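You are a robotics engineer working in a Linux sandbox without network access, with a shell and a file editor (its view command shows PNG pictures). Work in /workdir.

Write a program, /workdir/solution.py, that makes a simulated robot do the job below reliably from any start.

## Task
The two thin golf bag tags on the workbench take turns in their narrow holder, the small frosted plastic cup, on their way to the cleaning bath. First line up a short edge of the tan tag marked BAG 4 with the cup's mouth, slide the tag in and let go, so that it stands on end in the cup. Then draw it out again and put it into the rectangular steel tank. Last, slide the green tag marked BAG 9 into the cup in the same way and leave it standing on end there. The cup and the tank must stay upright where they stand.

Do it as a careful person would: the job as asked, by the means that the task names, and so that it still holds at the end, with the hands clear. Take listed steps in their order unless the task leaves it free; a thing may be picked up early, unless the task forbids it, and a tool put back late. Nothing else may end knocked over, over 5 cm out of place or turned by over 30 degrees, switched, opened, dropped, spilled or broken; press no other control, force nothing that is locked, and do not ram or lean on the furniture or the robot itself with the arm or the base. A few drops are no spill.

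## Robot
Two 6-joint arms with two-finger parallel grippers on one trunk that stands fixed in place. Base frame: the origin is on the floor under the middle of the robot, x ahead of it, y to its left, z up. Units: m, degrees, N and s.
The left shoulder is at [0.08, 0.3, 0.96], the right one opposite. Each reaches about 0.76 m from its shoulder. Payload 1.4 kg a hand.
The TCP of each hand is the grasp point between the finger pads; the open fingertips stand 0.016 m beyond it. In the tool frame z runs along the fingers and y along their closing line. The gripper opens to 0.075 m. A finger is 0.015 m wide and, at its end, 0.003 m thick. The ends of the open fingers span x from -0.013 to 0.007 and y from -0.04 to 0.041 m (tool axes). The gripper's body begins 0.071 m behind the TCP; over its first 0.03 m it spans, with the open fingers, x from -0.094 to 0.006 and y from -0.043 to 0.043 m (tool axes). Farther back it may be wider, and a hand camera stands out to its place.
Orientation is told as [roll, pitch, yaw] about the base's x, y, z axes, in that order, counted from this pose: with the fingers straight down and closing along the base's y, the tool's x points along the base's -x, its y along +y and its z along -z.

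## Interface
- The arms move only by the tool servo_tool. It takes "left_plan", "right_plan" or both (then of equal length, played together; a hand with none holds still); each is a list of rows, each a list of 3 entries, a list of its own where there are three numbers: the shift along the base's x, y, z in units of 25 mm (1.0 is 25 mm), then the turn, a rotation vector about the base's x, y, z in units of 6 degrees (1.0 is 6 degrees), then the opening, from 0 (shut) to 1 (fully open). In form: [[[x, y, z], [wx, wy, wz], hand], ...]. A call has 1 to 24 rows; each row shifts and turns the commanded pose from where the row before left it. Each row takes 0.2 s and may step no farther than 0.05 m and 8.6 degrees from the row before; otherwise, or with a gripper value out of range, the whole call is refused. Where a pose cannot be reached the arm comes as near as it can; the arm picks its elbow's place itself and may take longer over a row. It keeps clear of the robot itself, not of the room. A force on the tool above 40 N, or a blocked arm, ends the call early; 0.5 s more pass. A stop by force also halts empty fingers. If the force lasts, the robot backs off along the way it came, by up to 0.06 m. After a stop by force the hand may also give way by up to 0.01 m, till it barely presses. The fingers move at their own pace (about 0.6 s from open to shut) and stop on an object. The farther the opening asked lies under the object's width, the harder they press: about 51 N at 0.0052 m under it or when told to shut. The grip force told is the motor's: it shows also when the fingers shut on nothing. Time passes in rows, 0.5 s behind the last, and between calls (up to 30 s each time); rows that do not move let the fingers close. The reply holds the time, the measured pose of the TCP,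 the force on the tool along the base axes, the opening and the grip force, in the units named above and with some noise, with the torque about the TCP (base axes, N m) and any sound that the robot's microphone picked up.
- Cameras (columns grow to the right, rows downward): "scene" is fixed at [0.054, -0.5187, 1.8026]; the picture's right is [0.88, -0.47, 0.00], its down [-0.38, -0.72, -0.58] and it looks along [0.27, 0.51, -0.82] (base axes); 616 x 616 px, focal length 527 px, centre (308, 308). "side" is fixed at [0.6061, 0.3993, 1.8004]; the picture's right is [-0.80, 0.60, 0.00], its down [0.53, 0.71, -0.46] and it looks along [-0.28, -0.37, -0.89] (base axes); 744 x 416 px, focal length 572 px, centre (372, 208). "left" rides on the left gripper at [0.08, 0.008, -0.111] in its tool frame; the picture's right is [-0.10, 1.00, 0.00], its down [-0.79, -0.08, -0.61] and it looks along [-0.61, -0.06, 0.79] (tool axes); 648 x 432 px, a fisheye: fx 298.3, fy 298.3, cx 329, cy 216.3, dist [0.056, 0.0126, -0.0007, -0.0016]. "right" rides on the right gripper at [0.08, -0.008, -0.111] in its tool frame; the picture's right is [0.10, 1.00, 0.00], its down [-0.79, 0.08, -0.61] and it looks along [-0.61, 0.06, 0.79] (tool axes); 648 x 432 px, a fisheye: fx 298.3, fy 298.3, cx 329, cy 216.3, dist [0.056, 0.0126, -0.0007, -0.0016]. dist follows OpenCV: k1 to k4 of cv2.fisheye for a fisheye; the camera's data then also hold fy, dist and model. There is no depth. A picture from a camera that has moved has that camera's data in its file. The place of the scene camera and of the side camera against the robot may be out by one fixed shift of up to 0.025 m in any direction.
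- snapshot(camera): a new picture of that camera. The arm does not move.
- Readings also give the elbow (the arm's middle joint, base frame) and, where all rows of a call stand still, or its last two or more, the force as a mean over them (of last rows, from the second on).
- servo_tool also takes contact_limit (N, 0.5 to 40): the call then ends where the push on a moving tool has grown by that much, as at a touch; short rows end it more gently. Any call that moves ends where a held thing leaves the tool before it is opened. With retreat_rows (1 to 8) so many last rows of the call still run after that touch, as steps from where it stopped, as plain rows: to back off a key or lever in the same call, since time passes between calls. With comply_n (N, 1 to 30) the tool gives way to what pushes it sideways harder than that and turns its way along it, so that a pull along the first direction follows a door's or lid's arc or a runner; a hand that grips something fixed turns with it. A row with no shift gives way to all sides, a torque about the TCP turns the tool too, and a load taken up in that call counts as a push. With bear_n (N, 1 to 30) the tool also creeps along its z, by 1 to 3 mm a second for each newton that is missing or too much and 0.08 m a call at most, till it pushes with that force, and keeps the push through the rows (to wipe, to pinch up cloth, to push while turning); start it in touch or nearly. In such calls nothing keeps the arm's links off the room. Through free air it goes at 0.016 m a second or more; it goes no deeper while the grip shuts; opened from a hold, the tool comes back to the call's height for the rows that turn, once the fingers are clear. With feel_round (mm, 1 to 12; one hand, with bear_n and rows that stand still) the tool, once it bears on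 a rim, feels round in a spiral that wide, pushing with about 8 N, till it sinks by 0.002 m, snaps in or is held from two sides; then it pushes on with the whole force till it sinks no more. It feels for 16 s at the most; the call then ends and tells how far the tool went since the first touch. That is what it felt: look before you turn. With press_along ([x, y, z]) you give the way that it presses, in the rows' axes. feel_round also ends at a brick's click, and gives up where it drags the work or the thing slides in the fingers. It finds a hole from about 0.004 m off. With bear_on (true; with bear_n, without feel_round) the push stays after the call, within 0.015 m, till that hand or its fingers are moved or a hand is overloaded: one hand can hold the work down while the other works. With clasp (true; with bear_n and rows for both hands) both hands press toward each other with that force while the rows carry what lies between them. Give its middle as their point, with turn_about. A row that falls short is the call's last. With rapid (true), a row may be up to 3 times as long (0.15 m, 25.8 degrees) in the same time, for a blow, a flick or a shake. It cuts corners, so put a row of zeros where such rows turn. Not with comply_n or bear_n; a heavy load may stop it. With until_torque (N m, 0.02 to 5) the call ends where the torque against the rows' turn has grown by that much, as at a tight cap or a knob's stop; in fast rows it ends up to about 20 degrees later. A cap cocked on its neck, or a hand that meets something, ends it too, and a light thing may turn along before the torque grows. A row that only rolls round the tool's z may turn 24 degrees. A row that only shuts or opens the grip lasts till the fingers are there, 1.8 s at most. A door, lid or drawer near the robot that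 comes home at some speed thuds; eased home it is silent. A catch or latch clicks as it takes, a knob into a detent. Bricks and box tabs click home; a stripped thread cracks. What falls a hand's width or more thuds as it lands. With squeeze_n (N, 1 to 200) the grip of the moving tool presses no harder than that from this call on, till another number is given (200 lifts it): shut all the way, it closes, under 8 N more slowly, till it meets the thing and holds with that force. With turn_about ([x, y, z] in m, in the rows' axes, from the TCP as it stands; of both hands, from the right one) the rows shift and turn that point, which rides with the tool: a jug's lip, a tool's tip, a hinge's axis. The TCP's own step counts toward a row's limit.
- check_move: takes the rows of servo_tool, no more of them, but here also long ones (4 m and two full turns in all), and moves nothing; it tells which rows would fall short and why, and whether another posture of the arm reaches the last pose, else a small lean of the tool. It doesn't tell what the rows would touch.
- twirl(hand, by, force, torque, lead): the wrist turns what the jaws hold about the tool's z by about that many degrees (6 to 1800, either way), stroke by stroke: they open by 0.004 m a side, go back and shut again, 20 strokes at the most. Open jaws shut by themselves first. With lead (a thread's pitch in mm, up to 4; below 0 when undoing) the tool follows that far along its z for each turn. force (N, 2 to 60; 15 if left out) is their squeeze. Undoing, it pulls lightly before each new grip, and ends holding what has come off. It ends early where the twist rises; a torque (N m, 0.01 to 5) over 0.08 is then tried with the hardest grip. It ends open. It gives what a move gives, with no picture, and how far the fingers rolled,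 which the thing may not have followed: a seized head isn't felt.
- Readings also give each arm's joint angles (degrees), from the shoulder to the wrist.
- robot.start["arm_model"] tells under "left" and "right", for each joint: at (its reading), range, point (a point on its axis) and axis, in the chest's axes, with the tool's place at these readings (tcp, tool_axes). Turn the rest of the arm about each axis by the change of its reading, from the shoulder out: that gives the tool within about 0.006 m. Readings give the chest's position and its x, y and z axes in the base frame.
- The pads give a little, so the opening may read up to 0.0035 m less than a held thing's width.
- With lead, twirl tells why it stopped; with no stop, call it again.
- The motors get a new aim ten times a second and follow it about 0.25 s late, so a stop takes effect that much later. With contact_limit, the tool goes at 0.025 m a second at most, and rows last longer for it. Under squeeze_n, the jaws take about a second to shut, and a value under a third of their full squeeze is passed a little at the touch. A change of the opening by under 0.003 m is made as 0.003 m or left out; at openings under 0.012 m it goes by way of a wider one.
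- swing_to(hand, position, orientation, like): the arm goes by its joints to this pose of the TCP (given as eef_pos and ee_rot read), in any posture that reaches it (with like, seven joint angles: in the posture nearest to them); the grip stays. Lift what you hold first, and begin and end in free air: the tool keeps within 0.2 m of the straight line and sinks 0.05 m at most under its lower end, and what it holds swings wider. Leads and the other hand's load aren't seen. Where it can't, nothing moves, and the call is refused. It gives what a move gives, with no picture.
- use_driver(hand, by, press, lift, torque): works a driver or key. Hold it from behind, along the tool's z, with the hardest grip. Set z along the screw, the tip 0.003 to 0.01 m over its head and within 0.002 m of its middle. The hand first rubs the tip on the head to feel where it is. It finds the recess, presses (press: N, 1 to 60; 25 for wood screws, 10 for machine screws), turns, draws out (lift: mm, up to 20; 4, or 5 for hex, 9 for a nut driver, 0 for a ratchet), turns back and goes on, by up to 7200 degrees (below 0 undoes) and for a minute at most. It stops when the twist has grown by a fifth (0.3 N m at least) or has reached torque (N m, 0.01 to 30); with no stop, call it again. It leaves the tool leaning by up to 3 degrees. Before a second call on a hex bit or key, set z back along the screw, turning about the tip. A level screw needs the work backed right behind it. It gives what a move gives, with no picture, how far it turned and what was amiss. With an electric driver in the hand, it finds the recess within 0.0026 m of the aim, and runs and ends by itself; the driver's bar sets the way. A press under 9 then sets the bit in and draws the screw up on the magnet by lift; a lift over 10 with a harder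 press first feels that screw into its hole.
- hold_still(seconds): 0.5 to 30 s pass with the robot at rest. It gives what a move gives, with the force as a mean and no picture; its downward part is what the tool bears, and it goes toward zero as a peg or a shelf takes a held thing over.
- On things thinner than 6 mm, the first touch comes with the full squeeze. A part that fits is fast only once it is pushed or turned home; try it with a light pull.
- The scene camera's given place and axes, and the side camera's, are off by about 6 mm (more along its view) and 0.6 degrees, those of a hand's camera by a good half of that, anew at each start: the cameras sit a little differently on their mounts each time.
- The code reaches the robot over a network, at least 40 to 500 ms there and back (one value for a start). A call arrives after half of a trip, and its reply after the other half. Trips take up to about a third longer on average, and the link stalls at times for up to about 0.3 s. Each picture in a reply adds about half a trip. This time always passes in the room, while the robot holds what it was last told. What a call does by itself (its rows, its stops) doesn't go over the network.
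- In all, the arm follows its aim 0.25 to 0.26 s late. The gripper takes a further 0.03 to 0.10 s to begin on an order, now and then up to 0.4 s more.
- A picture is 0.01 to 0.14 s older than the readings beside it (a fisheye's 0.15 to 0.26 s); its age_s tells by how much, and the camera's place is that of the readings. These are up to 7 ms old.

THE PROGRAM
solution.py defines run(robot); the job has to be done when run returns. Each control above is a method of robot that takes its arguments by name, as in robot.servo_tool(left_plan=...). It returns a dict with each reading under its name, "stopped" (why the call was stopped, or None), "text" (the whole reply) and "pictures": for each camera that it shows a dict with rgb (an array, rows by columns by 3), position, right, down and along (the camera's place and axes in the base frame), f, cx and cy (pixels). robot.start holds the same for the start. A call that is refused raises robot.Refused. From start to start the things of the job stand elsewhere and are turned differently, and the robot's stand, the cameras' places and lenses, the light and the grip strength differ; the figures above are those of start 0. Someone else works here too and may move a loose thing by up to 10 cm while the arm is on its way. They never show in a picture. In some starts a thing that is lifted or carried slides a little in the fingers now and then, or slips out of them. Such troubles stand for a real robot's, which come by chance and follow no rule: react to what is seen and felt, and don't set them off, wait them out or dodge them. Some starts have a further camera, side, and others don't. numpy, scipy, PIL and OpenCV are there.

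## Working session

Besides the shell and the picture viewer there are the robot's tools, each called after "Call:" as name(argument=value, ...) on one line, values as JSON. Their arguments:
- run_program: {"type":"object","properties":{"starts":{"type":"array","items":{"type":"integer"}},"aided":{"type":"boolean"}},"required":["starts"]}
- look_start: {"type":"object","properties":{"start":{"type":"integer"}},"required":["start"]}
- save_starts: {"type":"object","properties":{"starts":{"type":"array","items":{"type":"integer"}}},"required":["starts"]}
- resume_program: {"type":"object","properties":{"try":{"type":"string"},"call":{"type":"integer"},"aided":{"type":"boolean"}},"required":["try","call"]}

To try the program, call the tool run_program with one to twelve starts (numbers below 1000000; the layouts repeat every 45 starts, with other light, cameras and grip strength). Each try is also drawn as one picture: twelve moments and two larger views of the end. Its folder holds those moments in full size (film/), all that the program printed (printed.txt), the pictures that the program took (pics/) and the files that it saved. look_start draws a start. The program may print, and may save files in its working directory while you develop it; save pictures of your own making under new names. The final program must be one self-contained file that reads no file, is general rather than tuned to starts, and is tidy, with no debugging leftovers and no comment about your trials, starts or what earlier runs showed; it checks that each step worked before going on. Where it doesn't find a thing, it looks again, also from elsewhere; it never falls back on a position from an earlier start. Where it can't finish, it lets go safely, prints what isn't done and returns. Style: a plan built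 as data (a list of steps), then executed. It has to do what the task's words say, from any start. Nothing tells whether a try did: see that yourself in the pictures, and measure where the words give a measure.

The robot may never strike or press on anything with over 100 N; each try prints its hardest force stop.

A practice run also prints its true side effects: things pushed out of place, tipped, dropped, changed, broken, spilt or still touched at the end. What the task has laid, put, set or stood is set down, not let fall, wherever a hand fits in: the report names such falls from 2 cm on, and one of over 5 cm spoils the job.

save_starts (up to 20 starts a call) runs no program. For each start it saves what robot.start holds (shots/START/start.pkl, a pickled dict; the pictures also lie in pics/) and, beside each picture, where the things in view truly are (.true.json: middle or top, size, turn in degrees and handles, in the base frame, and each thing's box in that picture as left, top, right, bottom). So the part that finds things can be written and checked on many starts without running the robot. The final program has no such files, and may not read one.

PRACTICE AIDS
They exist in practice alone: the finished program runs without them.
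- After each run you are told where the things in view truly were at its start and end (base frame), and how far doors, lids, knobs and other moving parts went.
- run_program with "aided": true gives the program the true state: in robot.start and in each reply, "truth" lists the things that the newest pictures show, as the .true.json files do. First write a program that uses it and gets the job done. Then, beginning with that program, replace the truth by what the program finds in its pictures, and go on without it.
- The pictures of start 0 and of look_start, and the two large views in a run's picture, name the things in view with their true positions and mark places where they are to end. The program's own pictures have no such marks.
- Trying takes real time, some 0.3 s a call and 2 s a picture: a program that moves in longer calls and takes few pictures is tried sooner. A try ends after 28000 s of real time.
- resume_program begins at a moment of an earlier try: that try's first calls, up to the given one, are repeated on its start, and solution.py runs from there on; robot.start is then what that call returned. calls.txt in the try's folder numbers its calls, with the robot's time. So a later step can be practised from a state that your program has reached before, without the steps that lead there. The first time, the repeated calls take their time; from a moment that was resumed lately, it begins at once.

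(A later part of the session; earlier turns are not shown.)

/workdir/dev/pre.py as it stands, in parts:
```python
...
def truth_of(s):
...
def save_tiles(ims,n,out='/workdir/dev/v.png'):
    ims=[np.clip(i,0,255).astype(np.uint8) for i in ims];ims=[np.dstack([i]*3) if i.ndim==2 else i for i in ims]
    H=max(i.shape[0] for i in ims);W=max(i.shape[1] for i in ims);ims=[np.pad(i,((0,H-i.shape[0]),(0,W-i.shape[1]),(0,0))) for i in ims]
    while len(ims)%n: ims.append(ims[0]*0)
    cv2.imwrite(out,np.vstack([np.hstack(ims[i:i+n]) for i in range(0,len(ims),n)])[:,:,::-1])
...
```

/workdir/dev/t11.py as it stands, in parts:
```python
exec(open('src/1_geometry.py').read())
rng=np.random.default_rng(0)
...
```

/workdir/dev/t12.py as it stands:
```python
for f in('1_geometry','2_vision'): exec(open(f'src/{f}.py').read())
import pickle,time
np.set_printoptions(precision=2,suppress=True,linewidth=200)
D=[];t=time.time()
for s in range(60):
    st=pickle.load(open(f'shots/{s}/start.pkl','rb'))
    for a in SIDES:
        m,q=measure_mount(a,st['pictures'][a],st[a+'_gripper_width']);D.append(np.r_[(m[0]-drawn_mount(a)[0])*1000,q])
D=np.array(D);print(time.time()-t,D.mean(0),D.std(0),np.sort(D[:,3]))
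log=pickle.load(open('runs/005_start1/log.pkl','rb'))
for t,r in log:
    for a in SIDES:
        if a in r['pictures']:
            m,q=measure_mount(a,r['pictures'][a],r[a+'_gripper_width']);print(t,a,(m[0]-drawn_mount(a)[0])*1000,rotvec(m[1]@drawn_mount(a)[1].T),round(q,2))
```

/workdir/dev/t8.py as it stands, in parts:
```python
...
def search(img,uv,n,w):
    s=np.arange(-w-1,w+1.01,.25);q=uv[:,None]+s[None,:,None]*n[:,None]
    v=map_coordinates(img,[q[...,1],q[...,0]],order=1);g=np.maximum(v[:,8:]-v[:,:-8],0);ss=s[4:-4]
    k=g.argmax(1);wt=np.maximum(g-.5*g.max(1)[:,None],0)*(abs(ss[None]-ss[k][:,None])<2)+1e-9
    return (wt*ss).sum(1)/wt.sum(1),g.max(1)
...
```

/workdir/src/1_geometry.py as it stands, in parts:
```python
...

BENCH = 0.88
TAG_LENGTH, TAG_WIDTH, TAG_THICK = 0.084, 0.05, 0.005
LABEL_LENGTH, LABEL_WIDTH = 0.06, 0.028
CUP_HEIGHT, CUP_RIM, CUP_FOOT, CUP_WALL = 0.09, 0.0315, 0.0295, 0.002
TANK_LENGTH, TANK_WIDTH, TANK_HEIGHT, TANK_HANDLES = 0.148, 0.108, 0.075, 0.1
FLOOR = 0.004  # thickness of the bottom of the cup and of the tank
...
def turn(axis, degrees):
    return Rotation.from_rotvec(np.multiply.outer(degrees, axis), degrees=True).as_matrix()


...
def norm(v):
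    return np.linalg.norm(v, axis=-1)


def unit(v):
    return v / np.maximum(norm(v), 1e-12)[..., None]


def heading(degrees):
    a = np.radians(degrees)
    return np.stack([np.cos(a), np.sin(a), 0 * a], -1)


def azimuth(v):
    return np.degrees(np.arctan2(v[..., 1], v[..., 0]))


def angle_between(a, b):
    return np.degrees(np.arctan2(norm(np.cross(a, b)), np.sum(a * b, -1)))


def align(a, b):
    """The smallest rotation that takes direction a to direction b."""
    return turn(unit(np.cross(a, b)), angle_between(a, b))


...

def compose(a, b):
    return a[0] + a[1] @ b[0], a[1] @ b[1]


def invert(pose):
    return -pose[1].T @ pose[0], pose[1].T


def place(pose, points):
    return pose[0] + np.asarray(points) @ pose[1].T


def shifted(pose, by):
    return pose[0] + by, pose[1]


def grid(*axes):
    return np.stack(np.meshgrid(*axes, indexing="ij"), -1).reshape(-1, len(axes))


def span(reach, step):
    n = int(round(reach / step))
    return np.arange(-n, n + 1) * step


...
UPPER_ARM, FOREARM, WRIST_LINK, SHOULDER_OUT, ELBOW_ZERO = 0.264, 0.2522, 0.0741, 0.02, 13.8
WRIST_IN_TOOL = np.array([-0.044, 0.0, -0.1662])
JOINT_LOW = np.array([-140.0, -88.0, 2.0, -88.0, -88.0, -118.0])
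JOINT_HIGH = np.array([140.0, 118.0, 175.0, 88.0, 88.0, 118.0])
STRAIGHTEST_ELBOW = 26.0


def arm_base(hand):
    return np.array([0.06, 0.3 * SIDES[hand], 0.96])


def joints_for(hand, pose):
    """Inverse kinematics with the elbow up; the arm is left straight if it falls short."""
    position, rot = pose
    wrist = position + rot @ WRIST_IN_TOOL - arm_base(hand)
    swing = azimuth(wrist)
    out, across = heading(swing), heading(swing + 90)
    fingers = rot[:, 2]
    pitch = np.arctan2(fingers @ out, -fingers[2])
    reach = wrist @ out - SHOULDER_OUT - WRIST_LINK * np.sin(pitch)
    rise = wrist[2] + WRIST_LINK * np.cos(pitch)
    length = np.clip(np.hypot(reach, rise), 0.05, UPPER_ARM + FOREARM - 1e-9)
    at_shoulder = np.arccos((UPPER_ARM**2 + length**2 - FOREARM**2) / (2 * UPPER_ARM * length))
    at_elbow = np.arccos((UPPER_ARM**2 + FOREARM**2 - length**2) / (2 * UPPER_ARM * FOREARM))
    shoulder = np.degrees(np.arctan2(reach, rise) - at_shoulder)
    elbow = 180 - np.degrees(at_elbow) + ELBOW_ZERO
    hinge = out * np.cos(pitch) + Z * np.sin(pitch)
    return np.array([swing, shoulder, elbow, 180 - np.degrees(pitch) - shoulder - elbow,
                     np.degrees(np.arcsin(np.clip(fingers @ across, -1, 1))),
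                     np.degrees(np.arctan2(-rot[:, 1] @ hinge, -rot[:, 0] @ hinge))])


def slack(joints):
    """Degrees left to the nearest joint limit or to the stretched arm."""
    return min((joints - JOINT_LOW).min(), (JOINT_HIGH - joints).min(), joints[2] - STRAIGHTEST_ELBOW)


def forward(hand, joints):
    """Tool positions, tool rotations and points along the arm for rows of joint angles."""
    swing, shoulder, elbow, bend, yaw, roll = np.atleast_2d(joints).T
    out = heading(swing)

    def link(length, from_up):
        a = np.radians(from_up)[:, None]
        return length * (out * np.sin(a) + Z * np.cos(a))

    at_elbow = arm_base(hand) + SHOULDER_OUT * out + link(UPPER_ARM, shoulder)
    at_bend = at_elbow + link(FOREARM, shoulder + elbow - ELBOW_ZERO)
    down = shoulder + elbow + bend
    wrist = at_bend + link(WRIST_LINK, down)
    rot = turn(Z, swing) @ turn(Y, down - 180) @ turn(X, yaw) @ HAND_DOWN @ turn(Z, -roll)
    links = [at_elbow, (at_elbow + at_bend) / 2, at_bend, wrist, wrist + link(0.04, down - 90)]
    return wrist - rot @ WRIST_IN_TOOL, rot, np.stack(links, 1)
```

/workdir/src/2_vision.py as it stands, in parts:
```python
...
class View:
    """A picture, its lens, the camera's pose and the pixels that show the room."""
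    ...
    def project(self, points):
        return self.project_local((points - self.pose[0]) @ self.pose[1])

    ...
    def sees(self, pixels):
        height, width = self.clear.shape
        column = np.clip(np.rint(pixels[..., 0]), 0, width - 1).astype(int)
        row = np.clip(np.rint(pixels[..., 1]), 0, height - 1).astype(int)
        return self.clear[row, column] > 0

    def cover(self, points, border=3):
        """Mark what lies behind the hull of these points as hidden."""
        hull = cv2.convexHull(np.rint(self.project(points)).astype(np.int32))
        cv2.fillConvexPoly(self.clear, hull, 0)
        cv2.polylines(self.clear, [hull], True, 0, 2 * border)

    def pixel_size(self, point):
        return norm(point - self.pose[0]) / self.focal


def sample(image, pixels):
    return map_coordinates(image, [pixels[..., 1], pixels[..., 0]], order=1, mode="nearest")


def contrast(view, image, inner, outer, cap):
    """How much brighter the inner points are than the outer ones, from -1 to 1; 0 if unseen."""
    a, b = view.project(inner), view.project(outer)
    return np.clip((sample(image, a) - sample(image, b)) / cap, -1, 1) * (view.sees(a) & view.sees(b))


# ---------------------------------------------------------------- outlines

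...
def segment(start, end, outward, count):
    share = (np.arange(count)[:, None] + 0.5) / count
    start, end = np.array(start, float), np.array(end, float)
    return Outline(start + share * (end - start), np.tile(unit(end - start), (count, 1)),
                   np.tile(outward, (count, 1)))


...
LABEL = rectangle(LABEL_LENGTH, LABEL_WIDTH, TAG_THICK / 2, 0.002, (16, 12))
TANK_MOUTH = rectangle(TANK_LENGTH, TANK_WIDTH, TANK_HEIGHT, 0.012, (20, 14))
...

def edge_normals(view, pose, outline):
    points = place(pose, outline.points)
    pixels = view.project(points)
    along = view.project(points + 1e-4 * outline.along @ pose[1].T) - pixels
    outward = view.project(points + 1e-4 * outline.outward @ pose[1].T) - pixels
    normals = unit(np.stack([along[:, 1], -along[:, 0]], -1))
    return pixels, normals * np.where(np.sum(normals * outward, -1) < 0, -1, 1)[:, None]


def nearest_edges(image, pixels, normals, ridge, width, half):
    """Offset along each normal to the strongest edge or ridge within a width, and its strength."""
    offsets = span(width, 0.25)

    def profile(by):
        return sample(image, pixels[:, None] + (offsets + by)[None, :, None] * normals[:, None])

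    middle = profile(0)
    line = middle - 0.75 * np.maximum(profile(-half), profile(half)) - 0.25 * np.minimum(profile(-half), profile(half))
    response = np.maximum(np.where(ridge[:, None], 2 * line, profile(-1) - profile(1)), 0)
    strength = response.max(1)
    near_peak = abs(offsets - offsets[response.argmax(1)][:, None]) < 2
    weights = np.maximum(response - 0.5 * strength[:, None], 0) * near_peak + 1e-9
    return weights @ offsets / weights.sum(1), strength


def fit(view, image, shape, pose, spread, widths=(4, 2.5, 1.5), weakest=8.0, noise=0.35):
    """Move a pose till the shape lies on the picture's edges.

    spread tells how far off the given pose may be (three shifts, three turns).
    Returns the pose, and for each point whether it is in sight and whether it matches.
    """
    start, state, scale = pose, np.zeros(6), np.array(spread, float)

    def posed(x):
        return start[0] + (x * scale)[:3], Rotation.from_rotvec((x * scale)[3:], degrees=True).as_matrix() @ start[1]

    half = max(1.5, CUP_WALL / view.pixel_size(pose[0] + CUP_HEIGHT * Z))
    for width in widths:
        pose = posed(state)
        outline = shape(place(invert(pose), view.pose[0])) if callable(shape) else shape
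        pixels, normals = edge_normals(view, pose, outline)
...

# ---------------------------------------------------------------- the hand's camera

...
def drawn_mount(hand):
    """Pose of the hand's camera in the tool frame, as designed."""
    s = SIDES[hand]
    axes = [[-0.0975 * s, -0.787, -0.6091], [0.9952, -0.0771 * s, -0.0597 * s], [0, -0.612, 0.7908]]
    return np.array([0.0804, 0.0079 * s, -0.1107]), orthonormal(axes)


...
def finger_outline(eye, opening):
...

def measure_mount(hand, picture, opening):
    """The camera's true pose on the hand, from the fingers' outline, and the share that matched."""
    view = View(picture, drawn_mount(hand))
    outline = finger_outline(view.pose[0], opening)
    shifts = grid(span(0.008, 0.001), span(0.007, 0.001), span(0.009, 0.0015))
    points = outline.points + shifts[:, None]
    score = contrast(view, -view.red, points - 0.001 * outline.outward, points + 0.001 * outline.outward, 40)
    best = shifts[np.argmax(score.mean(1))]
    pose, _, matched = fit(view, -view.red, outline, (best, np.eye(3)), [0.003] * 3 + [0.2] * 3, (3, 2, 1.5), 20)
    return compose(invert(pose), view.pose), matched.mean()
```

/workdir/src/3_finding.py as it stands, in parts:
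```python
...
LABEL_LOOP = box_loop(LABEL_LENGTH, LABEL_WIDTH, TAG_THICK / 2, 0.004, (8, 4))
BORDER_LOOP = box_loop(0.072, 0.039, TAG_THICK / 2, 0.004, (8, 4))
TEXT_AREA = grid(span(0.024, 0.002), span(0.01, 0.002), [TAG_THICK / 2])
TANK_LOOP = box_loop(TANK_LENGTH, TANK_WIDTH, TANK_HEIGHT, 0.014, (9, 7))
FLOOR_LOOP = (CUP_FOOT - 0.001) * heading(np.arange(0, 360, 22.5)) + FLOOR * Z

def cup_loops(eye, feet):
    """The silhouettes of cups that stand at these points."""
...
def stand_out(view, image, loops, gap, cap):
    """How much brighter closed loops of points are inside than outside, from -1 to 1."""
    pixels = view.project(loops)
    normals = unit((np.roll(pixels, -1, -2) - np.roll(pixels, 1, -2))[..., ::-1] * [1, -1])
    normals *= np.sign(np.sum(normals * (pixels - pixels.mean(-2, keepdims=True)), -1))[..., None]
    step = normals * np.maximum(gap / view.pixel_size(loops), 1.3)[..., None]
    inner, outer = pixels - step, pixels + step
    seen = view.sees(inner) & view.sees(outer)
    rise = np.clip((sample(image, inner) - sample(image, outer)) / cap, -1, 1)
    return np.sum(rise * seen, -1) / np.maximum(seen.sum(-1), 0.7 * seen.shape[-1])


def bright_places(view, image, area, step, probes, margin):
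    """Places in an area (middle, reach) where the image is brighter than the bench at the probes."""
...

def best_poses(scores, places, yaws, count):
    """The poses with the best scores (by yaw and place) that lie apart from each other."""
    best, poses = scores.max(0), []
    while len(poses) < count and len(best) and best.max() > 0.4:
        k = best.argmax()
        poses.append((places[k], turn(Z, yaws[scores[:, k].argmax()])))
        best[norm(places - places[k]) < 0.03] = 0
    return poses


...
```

```bash
cd /workdir; python3 - <<'E'
import re
p='src/1_geometry.py';s=open(p).read()
s=s.replace('''def compose(a, b):
    return a[0] + a[1] @ b[0], a[1] @ b[1]
''','''def rotate(rot, v):
    return np.einsum("...ij,...j->...i", rot, v)


def compose(a, b):
    return a[0] + rotate(a[1], b[0]), a[1] @ b[1]
''')
s=s.replace('''def place(pose, points):
    return pose[0] + np.asarray(points) @ pose[1].T
''','''def place(pose, points):
    """Points of a thing's own frame as they lie when it has this pose, or each of many poses."""
    if np.ndim(pose[0]) > 1:
        return pose[0][:, None] + points @ np.swapaxes(pose[1], -1, -2)
    return pose[0] + points @ pose[1].T
''')
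s=s.replace('''def angle_between(a, b):
    return np.degrees(np.arctan2(norm(np.cross(a, b)), np.sum(a * b, -1)))
''','''def dot(a, b):
    return np.sum(a * b, -1)


def angle_between(a, b):
    return np.degrees(np.arctan2(norm(np.cross(a, b)), dot(a, b)))
''')
s=s.replace('''def grid(*axes):''','''def pick(poses, index):
    return poses[0][index], poses[1][index]


def grid(*axes):''')
a=s.index('def joints_for');b=s.index('def forward')
s=s[:a]+'''def joints_for(hand, pose):
    """Inverse kinematics with the elbow up; the arm is left straight if it falls short."""
    position, rot = pose
    wrist = position + rot @ WRIST_IN_TOOL - arm_base(hand)
    swing = azimuth(wrist)
    out, across = heading(swing), heading(swing + 90)
    fingers = rot[..., 2]
    pitch = np.arctan2(dot(fingers, out), -fingers[..., 2])
    reach = dot(wrist, out) - SHOULDER_OUT - WRIST_LINK * np.sin(pitch)
    rise = wrist[..., 2] + WRIST_LINK * np.cos(pitch)
    length = np.clip(np.hypot(reach, rise), 0.05, UPPER_ARM + FOREARM - 1e-9)
    at_shoulder = np.arccos((UPPER_ARM**2 + length**2 - FOREARM**2) / (2 * UPPER_ARM * length))
    at_elbow = np.arccos((UPPER_ARM**2 + FOREARM**2 - length**2) / (2 * UPPER_ARM * FOREARM))
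    shoulder = np.degrees(np.arctan2(reach, rise) - at_shoulder)
    elbow = 180 - np.degrees(at_elbow) + ELBOW_ZERO
    hinge = out * np.cos(pitch)[..., None] + Z * np.sin(pitch)[..., None]
    return np.stack([swing, shoulder, elbow, 180 - np.degrees(pitch) - shoulder - elbow,
                     np.degrees(np.arcsin(np.clip(dot(fingers, across), -1, 1))),
                     np.degrees(np.arctan2(-dot(rot[..., 1], hinge), -dot(rot[..., 0], hinge)))], -1)


def slack(joints):
    """Degrees left to the nearest joint limit or to the stretched arm."""
    return np.minimum(joints - JOINT_LOW, JOINT_HIGH - joints).min(-1)


'''+s[b:]
s=s.replace('''JOINT_LOW = np.array([-140.0, -88.0, 2.0, -88.0, -88.0, -118.0])''','''JOINT_LOW = np.array([-140.0, -88.0, 26.0, -88.0, -88.0, -118.0])''').replace("STRAIGHTEST_ELBOW = 26.0\n","")
open(p,'w').write(s)

p='src/2_vision.py';s=open(p).read()
a=s.index('def contrast');b=s.index('# ---------------------------------------------------------------- outlines')
s=s[:a].rstrip()+'\n\n\n'+s[b:]
a=s.index('def edge_normals');b=s.index("# ---------------------------------------------------------------- the hand's camera")
s=s[:a]+'''def edge_normals(view, pose, outline):
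    points = place(pose, outline.points)
    pixels = view.project(points)
    along = view.project(points + 1e-4 * outline.along @ pose[1].T) - pixels
    outward = view.project(points + 1e-4 * outline.outward @ pose[1].T) - pixels
    normals = unit(along[:, ::-1] * [1, -1])
    return pixels, normals * np.where(dot(normals, outward) < 0, -1, 1)[:, None]


def edge_strength(image, pixels, normals, ridge, thickness):
    """How clearly the image steps down along the normals or, for a ridge, shows a bright line."""
    def at(offset):
        return sample(image, pixels + offset * normals)

    strength = at(-1) - at(1)
    if ridge.any():
        flanks = at(-thickness), at(thickness)
        strength = np.where(ridge, 2 * at(0) - 1.5 * np.maximum(*flanks) - 0.5 * np.minimum(*flanks), strength)
    return np.maximum(strength, 0)


def fit(view, image, shape, pose, spread, off, weakest, noise=0.35):
    """Move a pose till a shape (an outline, or a function of the eye) lies on the picture's edges.

    spread tells how unsure the pose is (three shifts, three turns), off how far to search.
    Returns the pose and the share of the outline in sight that matches.
    """
    def outline_at(at):
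        return shape(place(invert(at), view.pose[0])) if callable(shape) else shape

    outline, scale = outline_at(pose), np.array(spread, float)
    points = place(pose, outline.points)
    middle = points.mean(0)
    pixel = view.pixel_size(middle)
    thickness = max(1.5, CUP_WALL / pixel)

    across = span(off, 1.5 * pixel)
    shifts = grid(across, across, span(off, 8 * pixel)) @ align(Z, middle - view.pose[0]).T
    pixels = view.project(points + shifts[:, None])
    strength = edge_strength(image, pixels, edge_normals(view, pose, outline)[1], outline.ridge, thickness)
    shift = shifts[np.argmax(np.sum(np.minimum(strength, 3 * weakest) * view.sees(pixels), 1))]
    state = np.append(shift / scale[:3], np.zeros(3))

    def posed(x):
        spin = Rotation.from_rotvec((x * scale)[3:], degrees=True).as_matrix()
        return middle + (x * scale)[:3] + spin @ (pose[0] - middle), spin @ pose[1]

    for width in (5, 3.5, 2.5, 1.5):
        outline = outline_at(posed(state))
        pixels, normals = edge_normals(view, posed(state), outline)
        offsets = span(width, 0.25)
        profiles = edge_strength(image, pixels + offsets[:, None, None] * normals, normals, outline.ridge, thickness)
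        strength, peaks = profiles.max(0), offsets[profiles.argmax(0)]
        weights = np.maximum(profiles - 0.5 * strength, 0) * (abs(offsets[:, None] - peaks) < 2) + 1e-9
        targets = pixels + (offsets @ weights / weights.sum(0))[:, None] * normals
        seen = view.sees(pixels + 2 * normals) & view.sees(pixels - 2 * normals)
        trust = seen * np.clip(strength / weakest - 0.5, 0, 1) / noise**2

        def misses(x):
            return dot(view.project(place(posed(x), outline.points)) - targets, normals)

        for tolerance in np.geomspace(width, 1.5 * noise, 4):
            miss = misses(state)
            slopes = np.stack([(misses(state + 1e-3 * e) - miss) / 1e-3 for e in np.eye(6)], 1)
            weights = trust / (1 + (miss / tolerance) ** 2) ** 2
            state = state - np.linalg.solve(slopes.T @ (slopes * weights[:, None]) + np.eye(6),
                                            slopes.T @ (weights * miss) + state)
    matched = seen & (strength > weakest) & (abs(misses(state)) < 3 * noise)
    return posed(state), matched.sum() / max(seen.sum(), 0.5 * len(seen))


'''+s[b:]
a=s.index('def measure_mount')
s=s[:a]+'''def measure_mount(hand, picture, opening):
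    """The camera's true pose on the hand, from the fingers' outline, and the share that matched."""
    view = View(picture, drawn_mount(hand))
    outline = finger_outline(view.pose[0], opening)
    fingers, share = fit(view, -view.red, outline, (np.zeros(3), np.eye(3)), [0.003] * 3 + [0.2] * 3, 0.009, 14)
    return compose(invert(fingers), view.pose), share
'''
open(p,'w').write(s)

p='src/3_finding.py';s=open(p).read()
a=s.index('def best_poses')
s=s[:a]+'''def candidates(scores, places, yaws, count):
    """The poses with the best scores (by yaw and place) that lie apart, each with its score."""
    best, found = scores.max(0), []
    while len(found) < count and len(best) and best.max() > 0.4:
        k = best.argmax()
        found.append(((places[k], turn(Z, yaws[scores[:, k].argmax()])), best[k]))
        best[norm(places - places[k]) < 0.03] = 0
    return found


def flat_candidates(view, image, loop, places, yaw_step, gap, cap, count):
    yaws = np.arange(0.0, 180.0, yaw_step)
    scores = [stand_out(view, image, places[:, None] + loop @ turn(Z, yaw).T, gap, cap) for yaw in yaws]
    return candidates(np.array(scores), places, yaws, count)


def best_of(found, least):
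    """The best of some pairs (pose, quality), or None if none is good enough."""
    return max((pair for pair in found if pair[1] >= least), key=lambda pair: pair[1], default=None)


def standing(doubt):
    """Spread of a fit for a thing on the bench; doubt is the camera's error in height and tilt."""
    return [0.01, 0.01, doubt[0], doubt[1], doubt[1], 6]


def tag_colour(view, pose):
    """The name of the tag whose label lies at this pose, or None."""
    border, text = (view.project(place(pose, points)) for points in (BORDER_LOOP, TEXT_AREA))
    border, text = border[view.sees(border)], text[view.sees(text)]
    if min(len(border), len(text)) < 8:
        return None
    channels = view.red, view.green, view.blue
    light = sample(view.green, text)
    paper = np.array([np.median(sample(image, text[light >= np.percentile(light, 70)])) for image in channels])
    red, green, blue = np.array([np.median(sample(image, border)) for image in channels]) / np.maximum(paper, 1)
    if np.percentile(light, 8) > 0.85 * paper[1] or paper[2] < 0.55 * paper[0]:
        return None
    if green > 1.35 * red and green > 1.15 * blue:
        return "green"
    return "tan" if red > 0.5 and red > 1.03 * green and green > 1.15 * blue else None


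def fit_label(view, pose, spread, off):
    return fit(view, view.veil, LABEL, pose, spread, off, 10)


def find_tag(view, name, area, doubt):
    """A tag that lies face up in an area."""
    area = area[0] + TAG_THICK / 2 * Z, area[1]
    places = bright_places(view, view.veil, area, 0.004, 0.0105 * heading(np.arange(0, 360, 45)), 32)
    found = [fit_label(view, pose, standing(doubt), 0.003)
             for pose, _ in flat_candidates(view, view.veil, LABEL_LOOP, places, 12, 0.0035, 25, 6)]
    return best_of([pair for pair in found if tag_colour(view, pair[0]) == name], 0.85)


def fit_cup(view, pose, spread, off):
    return fit(view, view.veil, cup_outline, pose, spread, off, 3.5)


def find_cup(view, area, doubt):
    places = bright_places(view, view.veil, area, 0.004, FLOOR_LOOP[::4] * [0.6, 0.6, 1], 5)
    silhouette = stand_out(view, view.veil, cup_loops(view.pose[0], places), 0.004, 10)
    floor = stand_out(view, view.veil, places[:, None] + FLOOR_LOOP, 0.004, 10)
    found = []
    for pose, score in candidates(np.sqrt(np.maximum(silhouette, 0) * np.maximum(floor, 0))[None], places, [0.0], 5):
        pose, share = fit_cup(view, pose, standing(doubt), 0.005)
        found.append((pose, score * share))
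    return best_of(found, 0.5)


def fit_tank(view, pose, spread, off):
    return fit(view, view.grey, TANK_MOUTH, pose, spread, off, 4, 0.6)


def find_tank(view, area, doubt):
    steel = np.minimum(view.grey + 60, view.blue - 15)
    places = bright_places(view, steel, area, 0.008, TANK_INSIDE, 20)
    found = []
    for pose, score in flat_candidates(view, view.grey, TANK_LOOP, places, 6, 0.007, 20, 3):
        pose, share = fit_tank(view, pose, standing((doubt[0] / 3, doubt[1])), 0.004)
        light = np.median(sample(view.blue, view.project(place(pose, TANK_INSIDE))))
        found.append((pose, score * share * min(light / 70, 1)))
    return best_of(found, 0.68)


def find(view, name, area, doubt):
    """A thing's pose and how well it matched, or None."""
    if name in TAGS:
        return find_tag(view, name, area, doubt)
    return {"cup": find_cup, "tank": find_tank}[name](view, area, doubt)
'''
s=s.replace('FLOOR_LOOP = (','TANK_INSIDE = grid(span(0.025, 0.025), span(0.025, 0.025), [TANK_HEIGHT])\nFLOOR_LOOP = (')
s=s.replace("np.sign(np.sum(normals * (pixels - pixels.mean(-2, keepdims=True)), -1))","np.sign(dot(normals, pixels - pixels.mean(-2, keepdims=True)))")
open(p,'w').write(s)
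p='src/1_geometry.py';s=open(p).read()
s=s.replace('BENCH = 0.88\n','BENCH = 0.88\nTAGS = ("tan", "green")\n')
open(p,'w').write(s)
E
cat > dev/t14.py <<'E'
exec(open('dev/pre.py').read())
AREA=(np.array([.5,-.05,BENCH]),(.26,.6))
for s in range(int(sys.argv[1]),int(sys.argv[2])):
    st,T=truth_of(s)
    for c in('scene','side'):
        v=View(st['pictures'][c]);out=f'{s:2} {c:5}';D=(.012,1);t=time.time();E=[];bad=False
        for nm,h,z in(('tan',0,.0025),('green',0,.0025),('cup',.045,0),('tank',.075,0)):
            r=find(v,nm,AREA,D)
            if r is None: out+=f' | {nm} --'.ljust(24);bad=True;continue
            p=r[0][0]+h*Z;d=p-v.pose[0];p=p+d*(BENCH+h+z-p[2])/d[2];e=(p-T[nm][0])[:2]*1000;E.append(e)
            out+=f' | {nm} {r[1]:.2f} {e[0]:.0f},{e[1]:.0f}'.ljust(24);bad|=r[1]<.7
        sp=np.ptp(E,axis=0).max()
        print(out,f'{time.time()-t:.1f}s spread {sp:.0f}','!' if bad or sp>14 else '',flush=True)
E
(python3 dev/t14.py 0 30 > dev/o1.txt 2>&1 & python3 dev/t14.py 30 60 > dev/o2.txt 2>&1; wait); cat dev/o1.txt dev/o2.txt | grep -E '!|Error|File'; head -8 dev/o1.txt; python3 dev/t12.py | tail -24
```

```text
 1 scene | tan 1.00 13,-14       | green 1.00 12,-15     | cup 0.81 12,-19       | tank 0.99 19,-29      7.0s spread 15 !
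 2 scene | tan 1.00 2,1          | green 1.00 1,2        | cup 0.84 2,-4         | tank 0.96 0,-18       5.1s spread 20 !
 2 side  | tan 1.00 -5,7         | green 1.00 -4,6       | cup 0.86 -4,8         | tank --               4.8s spread 1 !
 4 side  | tan 1.00 5,-12        | green 1.00 5,-13      | cup 0.65 4,-14        | tank 0.93 5,-15       4.6s spread 2 !
 7 side  | tan 1.00 16,-6        | green 1.00 18,-6      | cup 0.58 18,-7        | tank 0.88 16,-9       2.3s spread 2 !
11 side  | tan 1.00 9,-18        | green 1.00 8,-19      | cup 0.76 9,-23        | tank 0.91 13,-34      1.9s spread 16 !
12 scene | tan 1.00 -19,-9       | green --              | cup 0.93 -20,-9       | tank 0.95 -22,-17     2.8s spread 9 !
18 side  | tan 1.00 -10,-6       | green --              | cup 0.72 -12,-8       | tank 0.94 -10,-15     3.3s spread 8 !
21 scene | tan 1.00 -10,16       | green 1.00 -10,16     | cup 0.67 -10,16       | tank 0.83 -11,11      4.2s spread 5 !
22 side  | tan 1.00 1,16         | green 1.00 1,16       | cup 0.68 -1,13        | tank 0.94 -1,3        3.5s spread 13 !
24 scene | tan 1.00 27,-14       | green 1.00 28,-18     | cup 0.97 26,-12       | tank 0.99 26,-2       4.0s spread 17 !
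25 scene | tan 1.00 12,17        | green 1.00 11,15      | cup 0.70 10,13        | tank 0.92 16,13       2.3s spread 6 !
28 scene | tan 1.00 -29,-0       | green 1.00 -28,-0     | cup 0.90 -28,-1       | tank --               3.2s spread 1 !
28 side  | tan 1.00 -19,2        | green 1.00 -19,2      | cup 0.64 -21,-0       | tank 1.00 -17,-6      5.7s spread 8 !
30 scene | tan 1.00 26,-7        | green 1.00 26,-6      | cup 0.84 25,-8        | tank 0.98 26,-20      4.2s spread 15 !
31 side  | tan 1.00 -1,-23       | green 1.00 -1,-23     | cup 0.92 -1,-22       | tank --               5.4s spread 1 !
33 scene | tan 1.00 19,-12       | green 1.00 19,-13     | cup 0.62 17,-13       | tank 0.99 20,-8       4.0s spread 5 !
34 side  | tan 1.00 5,-12        | green --              | cup 0.74 6,-14        | tank 1.00 6,-17       2.9s spread 5 !
36 scene | tan 1.00 2,-11        | green 1.00 3,-12      | cup 0.64 3,-10        | tank 1.00 4,-4        1.9s spread 8 !
37 scene | tan 1.00 -3,-30       | green 1.00 -3,-31     | cup 0.90 -2,-33       | tank 1.00 0,-44       3.1s spread 14 !
38 side  | tan 1.00 2,6          | green 1.00 2,6        | cup 0.66 1,3          | tank 0.99 5,-4        2.3s spread 10 !
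39 side  | tan 1.00 8,1          | green 1.00 9,1        | cup 0.65 8,-0         | tank 0.94 9,-7        3.5s spread 8 !
41 side  | tan 1.00 -10,2        | green 1.00 -10,2      | cup 0.69 -10,1        | tank 0.90 -10,-6      3.3s spread 9 !
42 side  | tan 1.00 20,-5        | green 1.00 21,-6      | cup 0.94 20,-5        | tank --               3.1s spread 1 !
43 side  | tan 1.00 -16,12       | green --              | cup 0.84 -17,12       | tank 1.00 -12,12      2.6s spread 5 !
44 side  | tan 1.00 5,6          | green 1.00 4,5        | cup 0.67 3,3          | tank 1.00 6,4         2.5s spread 3 !
46 side  | tan 1.00 -19,5        | green 1.00 -19,5      | cup 0.87 -19,4        | tank 0.91 -20,-10     3.0s spread 16 !
47 side  | tan 1.00 9,4          | green 1.00 9,3        | cup 0.87 11,4         | tank --               3.2s spread 2 !
49 side  | tan 1.00 16,-2        | green 1.00 17,-4      | cup 0.89 17,-2        | tank 0.78 108,205     5.0s spread 209 !
50 side  | tan 1.00 -3,-20       | green 1.00 -3,-20     | cup 0.69 -4,-21       | tank 0.91 1,-15       2.7s spread 6 !
53 side  | tan 1.00 -15,0        | green --              | cup 0.65 -14,-1       | tank --               2.2s spread 2 !
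57 scene | tan 1.00 18,-15       | green 1.00 16,-14     | cup 0.92 18,-17       | tank 0.90 26,-33      4.3s spread 19 !
57 side  | tan 1.00 16,-3        | green --              | cup 0.84 17,-3        | tank 0.75 15,2        3.3s spread 5 !
58 scene | tan 1.00 -8,16        | green 1.00 -9,17      | cup 0.67 -10,14       | tank 0.97 -5,18       1.5s spread 5 !
58 side  | tan 1.00 -19,9        | green 1.00 -19,8      | cup 0.64 -20,12       | tank 0.90 -16,14      5.5s spread 6 !
59 side  | tan 1.00 -10,8        | green 1.00 -11,8      | cup 0.94 -9,8         | tank --               3.3s spread 2 !
 0 scene | tan 1.00 12,1         | green 1.00 12,1       | cup 0.72 12,0         | tank 0.99 12,-6       5.4s spread 7 
 0 side  | tan 1.00 3,7          | green 1.00 2,7        | cup 0.91 3,6          | tank 0.77 3,8         4.4s spread 2 
 1 scene | tan 1.00 13,-14       | green 1.00 12,-15     | cup 0.81 12,-19       | tank 0.99 19,-29      7.0s spread 15 !
 1 side  | tan 1.00 8,7          | green 1.00 7,8        | cup 0.89 7,7          | tank 0.97 7,-3        2.6s spread 11 
 2 scene | tan 1.00 2,1          | green 1.00 1,2        | cup 0.84 2,-4         | tank 0.96 0,-18       5.1s spread 20 !
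 2 side  | tan 1.00 -5,7         | green 1.00 -4,6       | cup 0.86 -4,8         | tank --               4.8s spread 1 !
 3 scene | tan 1.00 -28,-19      | green 1.00 -28,-18    | cup 0.87 -28,-19      | tank 0.91 -27,-18     3.2s spread 2 
 3 side  | tan 1.00 -19,-14      | green 1.00 -18,-14    | cup 0.99 -17,-13      | tank 1.00 -12,-10     4.1s spread 8 
13.043407678604126 [-0.02  0.24 -0.02  0.84] [2.85 2.32 3.37 0.15] [0.27 0.53 0.53 0.55 0.55 0.57 0.57 0.57 0.57 0.57 0.6  0.62 0.62 0.62 0.63 0.65 0.65 0.67 0.67 0.68 0.68 0.68 0.7  0.7  0.72 0.72 0.72 0.73 0.75 0.75 0.77 0.77 0.78 0.78 0.78 0.78 0.8  0.8  0.8
 0.82 0.82 0.82 0.82 0.83 0.83 0.83 0.83 0.85 0.85 0.85 0.85 0.85 0.85 0.87 0.87 0.88 0.88 0.88 0.9  0.9  0.9  0.9  0.9  0.9  0.9  0.9  0.9  0.92 0.92 0.92 0.92 0.92 0.92 0.92 0.92 0.93 0.93 0.93
 0.93 0.95 0.95 0.95 0.95 0.95 0.95 0.95 0.97 0.97 0.97 0.97 0.97 0.97 0.97 0.97 0.98 0.98 0.98 0.98 0.98 0.98 0.98 0.98 0.98 0.98 0.98 0.98 0.98 0.98 0.98 0.98 0.98 0.98 1.   1.   1.   1.   1.
 1.   1.   1.  ]
a right [ 3.63  3.67 -0.76] [-0.15 -0.11  0.03] 0.72
h right [ 3.28  3.44 -0.37] [-0.14 -0.03 -0.05] 0.77
0.06 right [ 3.47  3.49 -0.86] [-0.22 -0.04  0.01] 0.73
0.04 right [ 3.54  3.47 -1.03] [-0.24 -0.04  0.  ] 0.8
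0.03 right [ 3.56  3.46 -1.  ] [-0.23 -0.06  0.  ] 0.88
0.024 right [ 3.6   3.49 -1.01] [-0.2  -0.07 -0.01] 0.92
0.018000000000000002 right [ 3.56  3.46 -0.99] [-0.22 -0.06 -0.01] 0.92
0.012000000000000004 right [ 3.65  3.43 -1.06] [-0.23 -0.08 -0.01] 0.83
0.006000000000000005 right [ 3.69  3.48 -1.05] [-0.2  -0.09 -0.01] 0.85
6.938893903907228e-18 right [ 3.65  3.45 -1.01] [-0.2  -0.09 -0.03] 0.83
shut right [ 3.95  3.34 -1.73] [-0.22 -0.14 -0.07] 0.8
lift right [ 3.53  3.43 -1.29] [-0.27 -0.05 -0.01] 0.67
up right [ 3.05  3.56 -0.86] [-0.16  0.11  0.01] 0.65
up left [-0.06 -4.91 -2.67] [-0.2  -0.13  0.1 ] 0.77
over right [ 2.96  3.62 -1.  ] [-0.15  0.17  0.02] 0.65
over left [ 0.13 -4.9  -2.8 ] [-0.18 -0.17  0.1 ] 0.7
over right [ 2.96  3.79 -1.11] [-0.13  0.19  0.08] 0.63
```

```bash
cd /workdir; python3 - <<'E'
import json
for t in json.load(open('shots/1/pics/000_scene.true.json'))['things']:
    if 'cup' in t['name'] or 'tank' in t['name'] or 'pot' in t['name'] or 'tag' in t['name']: print(t)
E
cat > dev/t17.py <<'E'
exec(open('dev/pre.py').read())
from scipy.optimize import least_squares
rows=[];cups=[]
for s in range(60):
    st,T=truth_of(s)
    for c in('scene','side'):
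        v=View(st['pictures'][c]);P=[];U=[]
        for nm in('tan','green','cup'):
            r=find(v,nm,(np.r_[T[nm][0][:2],BENCH],(.06,.06)),(.012,1))
            if r is None: break
            if nm=='cup': P.append(T[nm][0]+.05*Z);U.append(v.project(r[0][0]+.05*Z))
            else:
                R=turn(Z,T[nm][1]);R=R if R[:,0]@r[0][1][:,0]>0 else turn(Z,180)@R
                q=grid([-.03,.03],[-.014,.014],[.0025]);P+=list(np.r_[T[nm][0][:2],BENCH+.0025]+q@R.T);U+=list(v.project(place(r[0],q)))
        else:
            p0=v.pose;P=np.array(P);U=np.array(U)
            def f(x):
                v.pose=(p0[0]+x[:3],Rotation.from_rotvec(x[3:],degrees=True).as_matrix()@p0[1]);return np.r_[(v.project(P)-U).ravel()/.3,x[:3]/.015,x[3:]/.5]
            x=least_squares(f,np.zeros(6)).x;f(x)
            tp=(np.r_[T['tank'][0][:2],BENCH],turn(Z,T['tank'][1]));eye=place(invert(tp),v.pose[0])
            for k,(n,half,al,hl) in enumerate([(X,TANK_LENGTH/2,Y,.035),(-X,TANK_LENGTH/2,Y,.035),(Y,TANK_WIDTH/2,X,.055),(-Y,TANK_WIDTH/2,X,.055)]):
                o=segment(n*half-al*hl+TANK_HEIGHT*Z,n*half+al*hl+TANK_HEIGHT*Z,n,20);px,nr=edge_normals(v,tp,o);off=span(10,.25)
                slope=(eye@n-half)/(eye[2]-TANK_HEIGHT)
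                mm=dot(v.project(place(tp,o.points+.001*n))-px,nr).mean()
                a=np.median(edge_strength(v.grey,px+off[:,None,None]*nr,nr,np.zeros(20,bool),1.5),1);b=np.mean(edge_strength(v.blue,px+off[:,None,None]*nr,nr,np.ones(20,bool),1.5),1)
                rows.append((k//2,slope,off[a.argmax()]/mm,a.max(),off[b.argmax()]/mm,b.max()))
R=np.array(rows);np.save('dev/tank.npy',R)
for k in(0,1):
    for lo,hi in((-2,-.7),(-.7,-.4),(-.4,-.15),(-.15,.15),(.15,.4),(.4,.7),(.7,2)):
        r=R[(R[:,0]==k)&(R[:,1]>lo)&(R[:,1]<=hi)];print(k,lo,hi,len(r),'step',np.percentile(r[:,2],[20,50,80]),np.median(r[:,3]).round(),'ridge',np.percentile(r[:,4],[20,50,80]),np.median(r[:,5]).round())
E
python3 dev/t17.py
```

```text
{'name': 'bag tag', 'centre': [0.371, -0.074, 0.882], 'size': [0.084, 0.05, 0.005], 'yaw': 119.0, 'tilt': 0, 'foot_top_z': [0.88, 0.885], 'box': [339, 352, 393, 391]}
{'name': 'dosing cup', 'top': [0.449, 0.067, 0.884], 'size': [0.041, 0.041], 'yaw': -62.0}
{'name': 'ultrasonic pot', 'top': [0.456, 0.245, 0.884], 'size': [0.144, 0.104], 'yaw': -84.0}
{'name': 'bag tag', 'centre': [0.475, -0.103, 0.882], 'size': [0.084, 0.05, 0.005], 'yaw': -48.0, 'tilt': 0, 'foot_top_z': [0.88, 0.885], 'box': [397, 341, 447, 373]}
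{'name': 'lift-out tank of the ultrasonic bath', 'centre': [0.456, 0.245, 0.93], 'size': [0.153, 0.11, 0.1], 'yaw': -84.0, 'tilt': 0, 'foot_top_z': [0.88, 0.98], 'handles': [[0.448, 0.318, 0.978], [0.464, 0.172, 0.978]], 'box': [269, 183, 354, 276]}
{'name': 'clear dosing cup', 'centre': [0.449, 0.067, 0.925], 'size': [0.066, 0.064, 0.09], 'yaw': -62.0, 'tilt': 0, 'foot_top_z': [0.88, 0.97], 'box': [342, 258, 378, 315]}
0 -2 -0.7 45 step [-8.25  -5.752 -3.817] 36.0 ridge [-5.924 -3.015 23.231] 28.0
0 -0.7 -0.4 32 step [-4.346 -2.482 -0.781] 31.0 ridge [-4.237 -2.787 10.937] 54.0
0 -0.4 -0.15 29 step [-2.964 -2.041 -0.461] 24.0 ridge [-3.402 -1.086  1.257] 32.0
0 -0.15 0.15 33 step [0.    1.522 3.521] 31.0 ridge [-3.278 -0.812  1.491] 33.0
0 0.15 0.4 33 step [1.019 2.765 3.703] 31.0 ridge [-6.646 -1.359  1.336] 39.0
0 0.4 0.7 27 step [2.818 4.731 5.942] 27.0 ridge [-14.238  -0.875   2.884] 37.0
0 0.7 2 29 step [-25.669   6.463   8.39 ] 20.0 ridge [-21.702 -17.039   5.178] 35.0
1 -2 -0.7 50 step [-7.79  -4.908 -2.913] 39.0 ridge [-6.893 -5.355 -2.695] 25.0
1 -0.7 -0.4 31 step [-2.566 -1.757 -0.454] 39.0 ridge [-4.65  -3.281 -1.939] 41.0
1 -0.4 -0.15 22 step [-2.001 -0.483  0.675] 32.0 ridge [-2.057 -1.021  0.373] 33.0
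1 -0.15 0.15 34 step [0.185 1.073 2.034] 39.0 ridge [-1.582 -0.698  0.411] 46.0
1 0.15 0.4 30 step [1.44  2.536 3.981] 40.0 ridge [-0.828  0.254  1.971] 40.0
1 0.4 0.7 26 step [3.43  5.149 7.704] 27.0 ridge [1.372 2.93  4.109] 47.0
1 0.7 2 35 step [ 6.384  8.009 21.823] 23.0 ridge [3.04  4.651 6.946] 26.0
```

```bash
cd /workdir; sed -i 's/TANK_HANDLES = 0.148, 0.108, 0.075, 0.1/TANK_HANDLES = 0.15, 0.11, 0.069, 0.1/' src/1_geometry.py
cat > src/4_room.py <<'E'

# ---------------------------------------------------------------- what is known of the bench

WORK_AREA = np.array([0.5, -0.05, BENCH]), (0.26, 0.6)
MAP_CELL, MAP_CORNER, MAP_SHAPE = 0.01, np.array([0.1, -1.0]), (85, 185)
CLUTTER_HEIGHT = 0.16  # assumed for whatever is not known to be bare wood
FIXED_CAMERA_DOUBT = 0.012, 1.0
FIXED_CAMERA_ERROR = 0.06

TAG_POINTS = grid(span(TAG_LENGTH / 2, TAG_LENGTH / 6), span(TAG_WIDTH / 2, TAG_WIDTH / 4), [0])
TAG_CORNERS = grid([-1, 1], [-1, 1], [-1, 1]) * [TAG_LENGTH, TAG_WIDTH, TAG_THICK] / 2
HULLS = {
    "tan": TAG_CORNERS,
    "green": TAG_CORNERS,
    "cup": np.vstack([CUP_RIM * heading(np.arange(0, 360, 30.0)) + z * Z for z in (0, CUP_HEIGHT)]),
    "tank": grid([-TANK_LENGTH / 2, TANK_LENGTH / 2], [-TANK_WIDTH / 2, TANK_WIDTH / 2], [0, TANK_HANDLES]),
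}


def outside(*excess):
    """Signed distance to a box, from how far a point lies beyond each pair of its faces."""
    excess = np.stack(np.broadcast_arrays(*excess), -1)
    return norm(np.maximum(excess, 0)) + np.minimum(excess.max(-1), 0)


def distance_to(name, pose, points, hollow=False):
    x, y, z = np.moveaxis((points - pose[0]) @ pose[1], -1, 0)
    if name == "cup":
        return outside(np.hypot(x, y) - CUP_RIM - CUP_WALL / 2, z - CUP_HEIGHT)
    if name in TAGS:
        return outside(abs(x) - TAG_LENGTH / 2, abs(y) - TAG_WIDTH / 2, abs(z) - TAG_THICK / 2)
    beyond = outside(abs(x) - TANK_LENGTH / 2 + 0.014, abs(y) - TANK_WIDTH / 2 + 0.014) - 0.014
    walls = outside(abs(beyond + 0.0015) - 0.0015 if hollow else beyond, z - TANK_HEIGHT)
    return np.minimum(walls, outside(abs(abs(x) - TANK_LENGTH / 2) - 0.003, abs(y) - 0.028, z - TANK_HANDLES))


def upright(pose):
    return pose[0], align(pose[1][:, 2], Z) @ pose[1]


def on_bench(view, name, pose):
    """Slide a thing along the line of sight till it stands on the bench."""
    middle = place(pose, HULLS[name].mean(0))
    level = BENCH + (TAG_THICK / 2 if name in TAGS else 0)
    ray = middle - view.pose[0]
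    return upright(shifted(pose, ray * (level - pose[0][2]) / ray[2]))


class Room:
    """The things' poses, and the parts of the bench that were seen to be bare."""

    def __init__(self, robot):
        self.robot = robot
        self.cameras = [name for name in ("scene", "side") if name in robot.start["pictures"]]
        self.things = {}
        self.sightings = {camera: {} for camera in self.cameras}
        self.offsets = {}
        self.bare = {}
        self.clutter = np.zeros(MAP_SHAPE)

    def area_of(self, name, reach=0.14):
        if name not in self.things:
            return WORK_AREA
        return np.append(self.things[name][0][:2], BENCH), (reach, reach)

    def survey(self, names, pictures=None):
        """Look for things with the fixed cameras; returns the names of those that were seen."""
        pictures = pictures or {camera: self.robot.snapshot(camera=camera)["pictures"][camera]
                                for camera in self.cameras}
        views = {camera: View(pictures[camera]) for camera in self.cameras}
        seen = []
        for name in names:
            found = {camera: find(view, name, self.area_of(name), FIXED_CAMERA_DOUBT) for camera, view in views.items()}
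            poses = {camera: on_bench(views[camera], name, pair[0]) for camera, pair in found.items() if pair}
            if poses:
                self.adopt(name, poses, max(poses, key=lambda camera: found[camera][1]))
                seen.append(name)
        for camera, view in views.items():
            self.map_bare_wood(camera, view)
        self.map_clutter()
        return seen

    def adopt(self, name, poses, clearest):
        """Take a thing's pose from the cameras that agree with the clearest one."""
        agreeing = [camera for camera in poses if norm(poses[camera][0] - poses[clearest][0]) < 1.5 * FIXED_CAMERA_ERROR]
        places = [poses[camera][0] + self.offsets[camera] for camera in agreeing if camera in self.offsets]
        middle = np.mean(places or [poses[camera][0] for camera in agreeing], 0)
        if name in self.things and norm(middle - self.things[name][0]) > 0.02:
            self.forget_sightings(name)
        self.things[name] = middle, poses[clearest][1]
        for camera in agreeing:
            self.sightings[camera][name] = poses[camera]
            self.offsets.setdefault(camera, middle - poses[camera][0])

    def forget_sightings(self, name):
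        for sightings in self.sightings.values():
            sightings.pop(name, None)

    def forget(self, name):
        self.things.pop(name, None)
        self.forget_sightings(name)

    def anchor(self, name, pose):
        """A hand has measured a thing: move all that the fixed cameras told along with it."""
        shift = (pose[0] - self.things[name][0]) * [1, 1, 0] if name in self.things else np.inf * Z
        if norm(shift) < FIXED_CAMERA_ERROR:
            self.things = {other: shifted(old, shift) for other, old in self.things.items()}
            self.offsets = {camera: offset + shift for camera, offset in self.offsets.items()}
        else:
            self.forget_sightings(name)
        self.things[name] = pose

    def map_bare_wood(self, camera, view):
        cells = np.append(MAP_CORNER, BENCH) + MAP_CELL * grid(*map(np.arange, MAP_SHAPE), [0])
        pixels = view.project(cells)
        red, green, blue = (sample(image, pixels) + 8 for image in (view.red, view.green, view.blue))
        warmth, yellowness = np.log(red / green), np.log(green / blue)
        wood = view.sees(pixels) & (warmth > 0.13) & (yellowness > 0.12) & (yellowness < 3.5 * warmth)
        self.bare[camera] = self.bare.get(camera, False) | wood
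        for name, pose in self.sightings[camera].items():
            view.cover(place(pose, HULLS[name]), int(0.012 / view.pixel_size(pose[0])))
            self.bare[camera] |= (norm(cells - pose[0]) < 0.25) & ~view.sees(pixels)

    def map_clutter(self):
        bare = np.zeros(MAP_SHAPE, bool)
        for camera, wood in self.bare.items():
            cells = np.rint(self.offsets.get(camera, Z)[:2] / MAP_CELL).astype(int)
            bare |= np.roll(wood.reshape(MAP_SHAPE), cells, (0, 1))
        self.clutter = np.clip(2.5 * gaussian_filter(1.0 - bare, 1.5) - 0.25, 0, 1)

    def front(self):
        """The bench is known to reach at least this far towards the robot."""
        return min((pose[0][0] for pose in self.things.values()), default=WORK_AREA[0][0])

    def clutter_at(self, points):
        cells = (np.maximum(points[..., :2], [self.front(), -np.inf]) - MAP_CORNER) / MAP_CELL
        return sample(self.clutter, cells[..., ::-1])

    def clearance(self, points, radii, ignore=(), hollow=False):
        """Least distance of rows of spheres to the known things."""
        gaps = [distance_to(name, pose, points, hollow) - radii
                for name, pose in self.things.items() if name not in ignore]
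        return np.min(gaps, (0, -1)) if gaps else np.ones(points.shape[:-2])

    def intrusion(self, points, radii):
        """How deep rows of spheres may reach into unknown things."""
        return np.max(np.maximum(BENCH + CLUTTER_HEIGHT + radii - points[..., 2], 0) * self.clutter_at(points), -1)
E
cat > dev/t18.py <<'E'
exec(open('dev/pre.py').read())
class R:
    def __init__(s,st): s.start=st
ims=[]
for s in map(int,sys.argv[1:]):
    st,T=truth_of(s);room=Room(R(st));t=time.time();seen=room.survey(['tan','green','cup','tank'],st['pictures'])
    print(s,time.time()-t,{k:((v[0]-T[k][0])*1000).round()[:2] for k,v in room.things.items()})
    cells = np.append(MAP_CORNER, BENCH) + MAP_CELL/3 * grid(np.arange(MAP_SHAPE[0]*3),np.arange(MAP_SHAPE[1]*3), [0])
    v=View(st['pictures']['scene']);px=v.project(cells-room.offsets['scene'])
    im=np.stack([sample(i,px)*v.sees(px) for i in(v.red,v.green,v.blue)],-1);c=room.clutter_at(cells)
    im=im*(1-.5*c[:,None])+c[:,None]*[0,0,127]
    im=im.reshape(MAP_SHAPE[0]*3,-1,3)[::-1,::-1].copy();cv2.putText(im,str(s),(3,20),0,.7,(0,255,255),2);ims.append(im)
save_tiles(ims,3)
E
python3 dev/t18.py 0 1 2 3 5 10 14 17 20 24 31 33 36 42 49
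```

```text
0 7.2248218059539795 {'tan': array([7., 4.]), 'green': array([7., 4.]), 'cup': array([7., 3.]), 'tank': array([8., 4.])}
1 5.658021450042725 {'tan': array([10., -4.]), 'green': array([10., -3.]), 'cup': array([10., -6.]), 'tank': array([ 13., -11.])}
2 6.087936639785767 {'tan': array([-1.,  4.]), 'green': array([-2.,  4.]), 'cup': array([-1.,  2.]), 'tank': array([-0., -8.])}
3 4.27591609954834 {'tan': array([-24., -17.]), 'green': array([-23., -16.]), 'cup': array([-23., -16.]), 'tank': array([-22., -13.])}
5 3.4706308841705322 {'tan': array([-11.,   4.]), 'green': array([-13.,   4.]), 'cup': array([-11.,   2.]), 'tank': array([-9., -2.])}
10 3.820847272872925 {'tan': array([13., -6.]), 'green': array([12., -8.]), 'cup': array([15., -7.]), 'tank': array([12., -1.])}
14 6.448223829269409 {'tan': array([10., 40.]), 'green': array([11., 42.]), 'cup': array([10., 37.]), 'tank': array([ 9., 39.])}
17 6.736746311187744 {'tan': array([12., 20.]), 'green': array([11., 22.]), 'cup': array([11., 18.]), 'tank': array([13., 18.])}
20 10.825255870819092 {'tan': array([ 8., -8.]), 'green': array([ 8., -7.]), 'cup': array([ 8., -6.]), 'tank': array([ 8., -7.])}
24 8.052645206451416 {'tan': array([ 20., -12.]), 'green': array([ 20., -14.]), 'cup': array([ 19., -11.]), 'tank': array([18., -7.])}
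31 8.2690110206604 {'tan': array([ -1., -18.]), 'green': array([ -1., -18.]), 'cup': array([ -1., -19.]), 'tank': array([ -1., -23.])}
33 10.60157036781311 {'tan': array([19., -9.]), 'green': array([ 20., -10.]), 'cup': array([ 17., -10.]), 'tank': array([18., -7.])}
36 4.981200695037842 {'tan': array([ 8., -4.]), 'green': array([ 8., -5.]), 'cup': array([ 9., -4.]), 'tank': array([11., -2.])}
42 6.755511522293091 {'tan': array([24., -8.]), 'green': array([23., -9.]), 'cup': array([ 25., -10.]), 'tank': array([ 31., -12.])}
49 6.669335126876831 {'tan': array([12., -9.]), 'green': array([ 13., -10.]), 'cup': array([12., -8.]), 'tank': array([11., -2.])}
```

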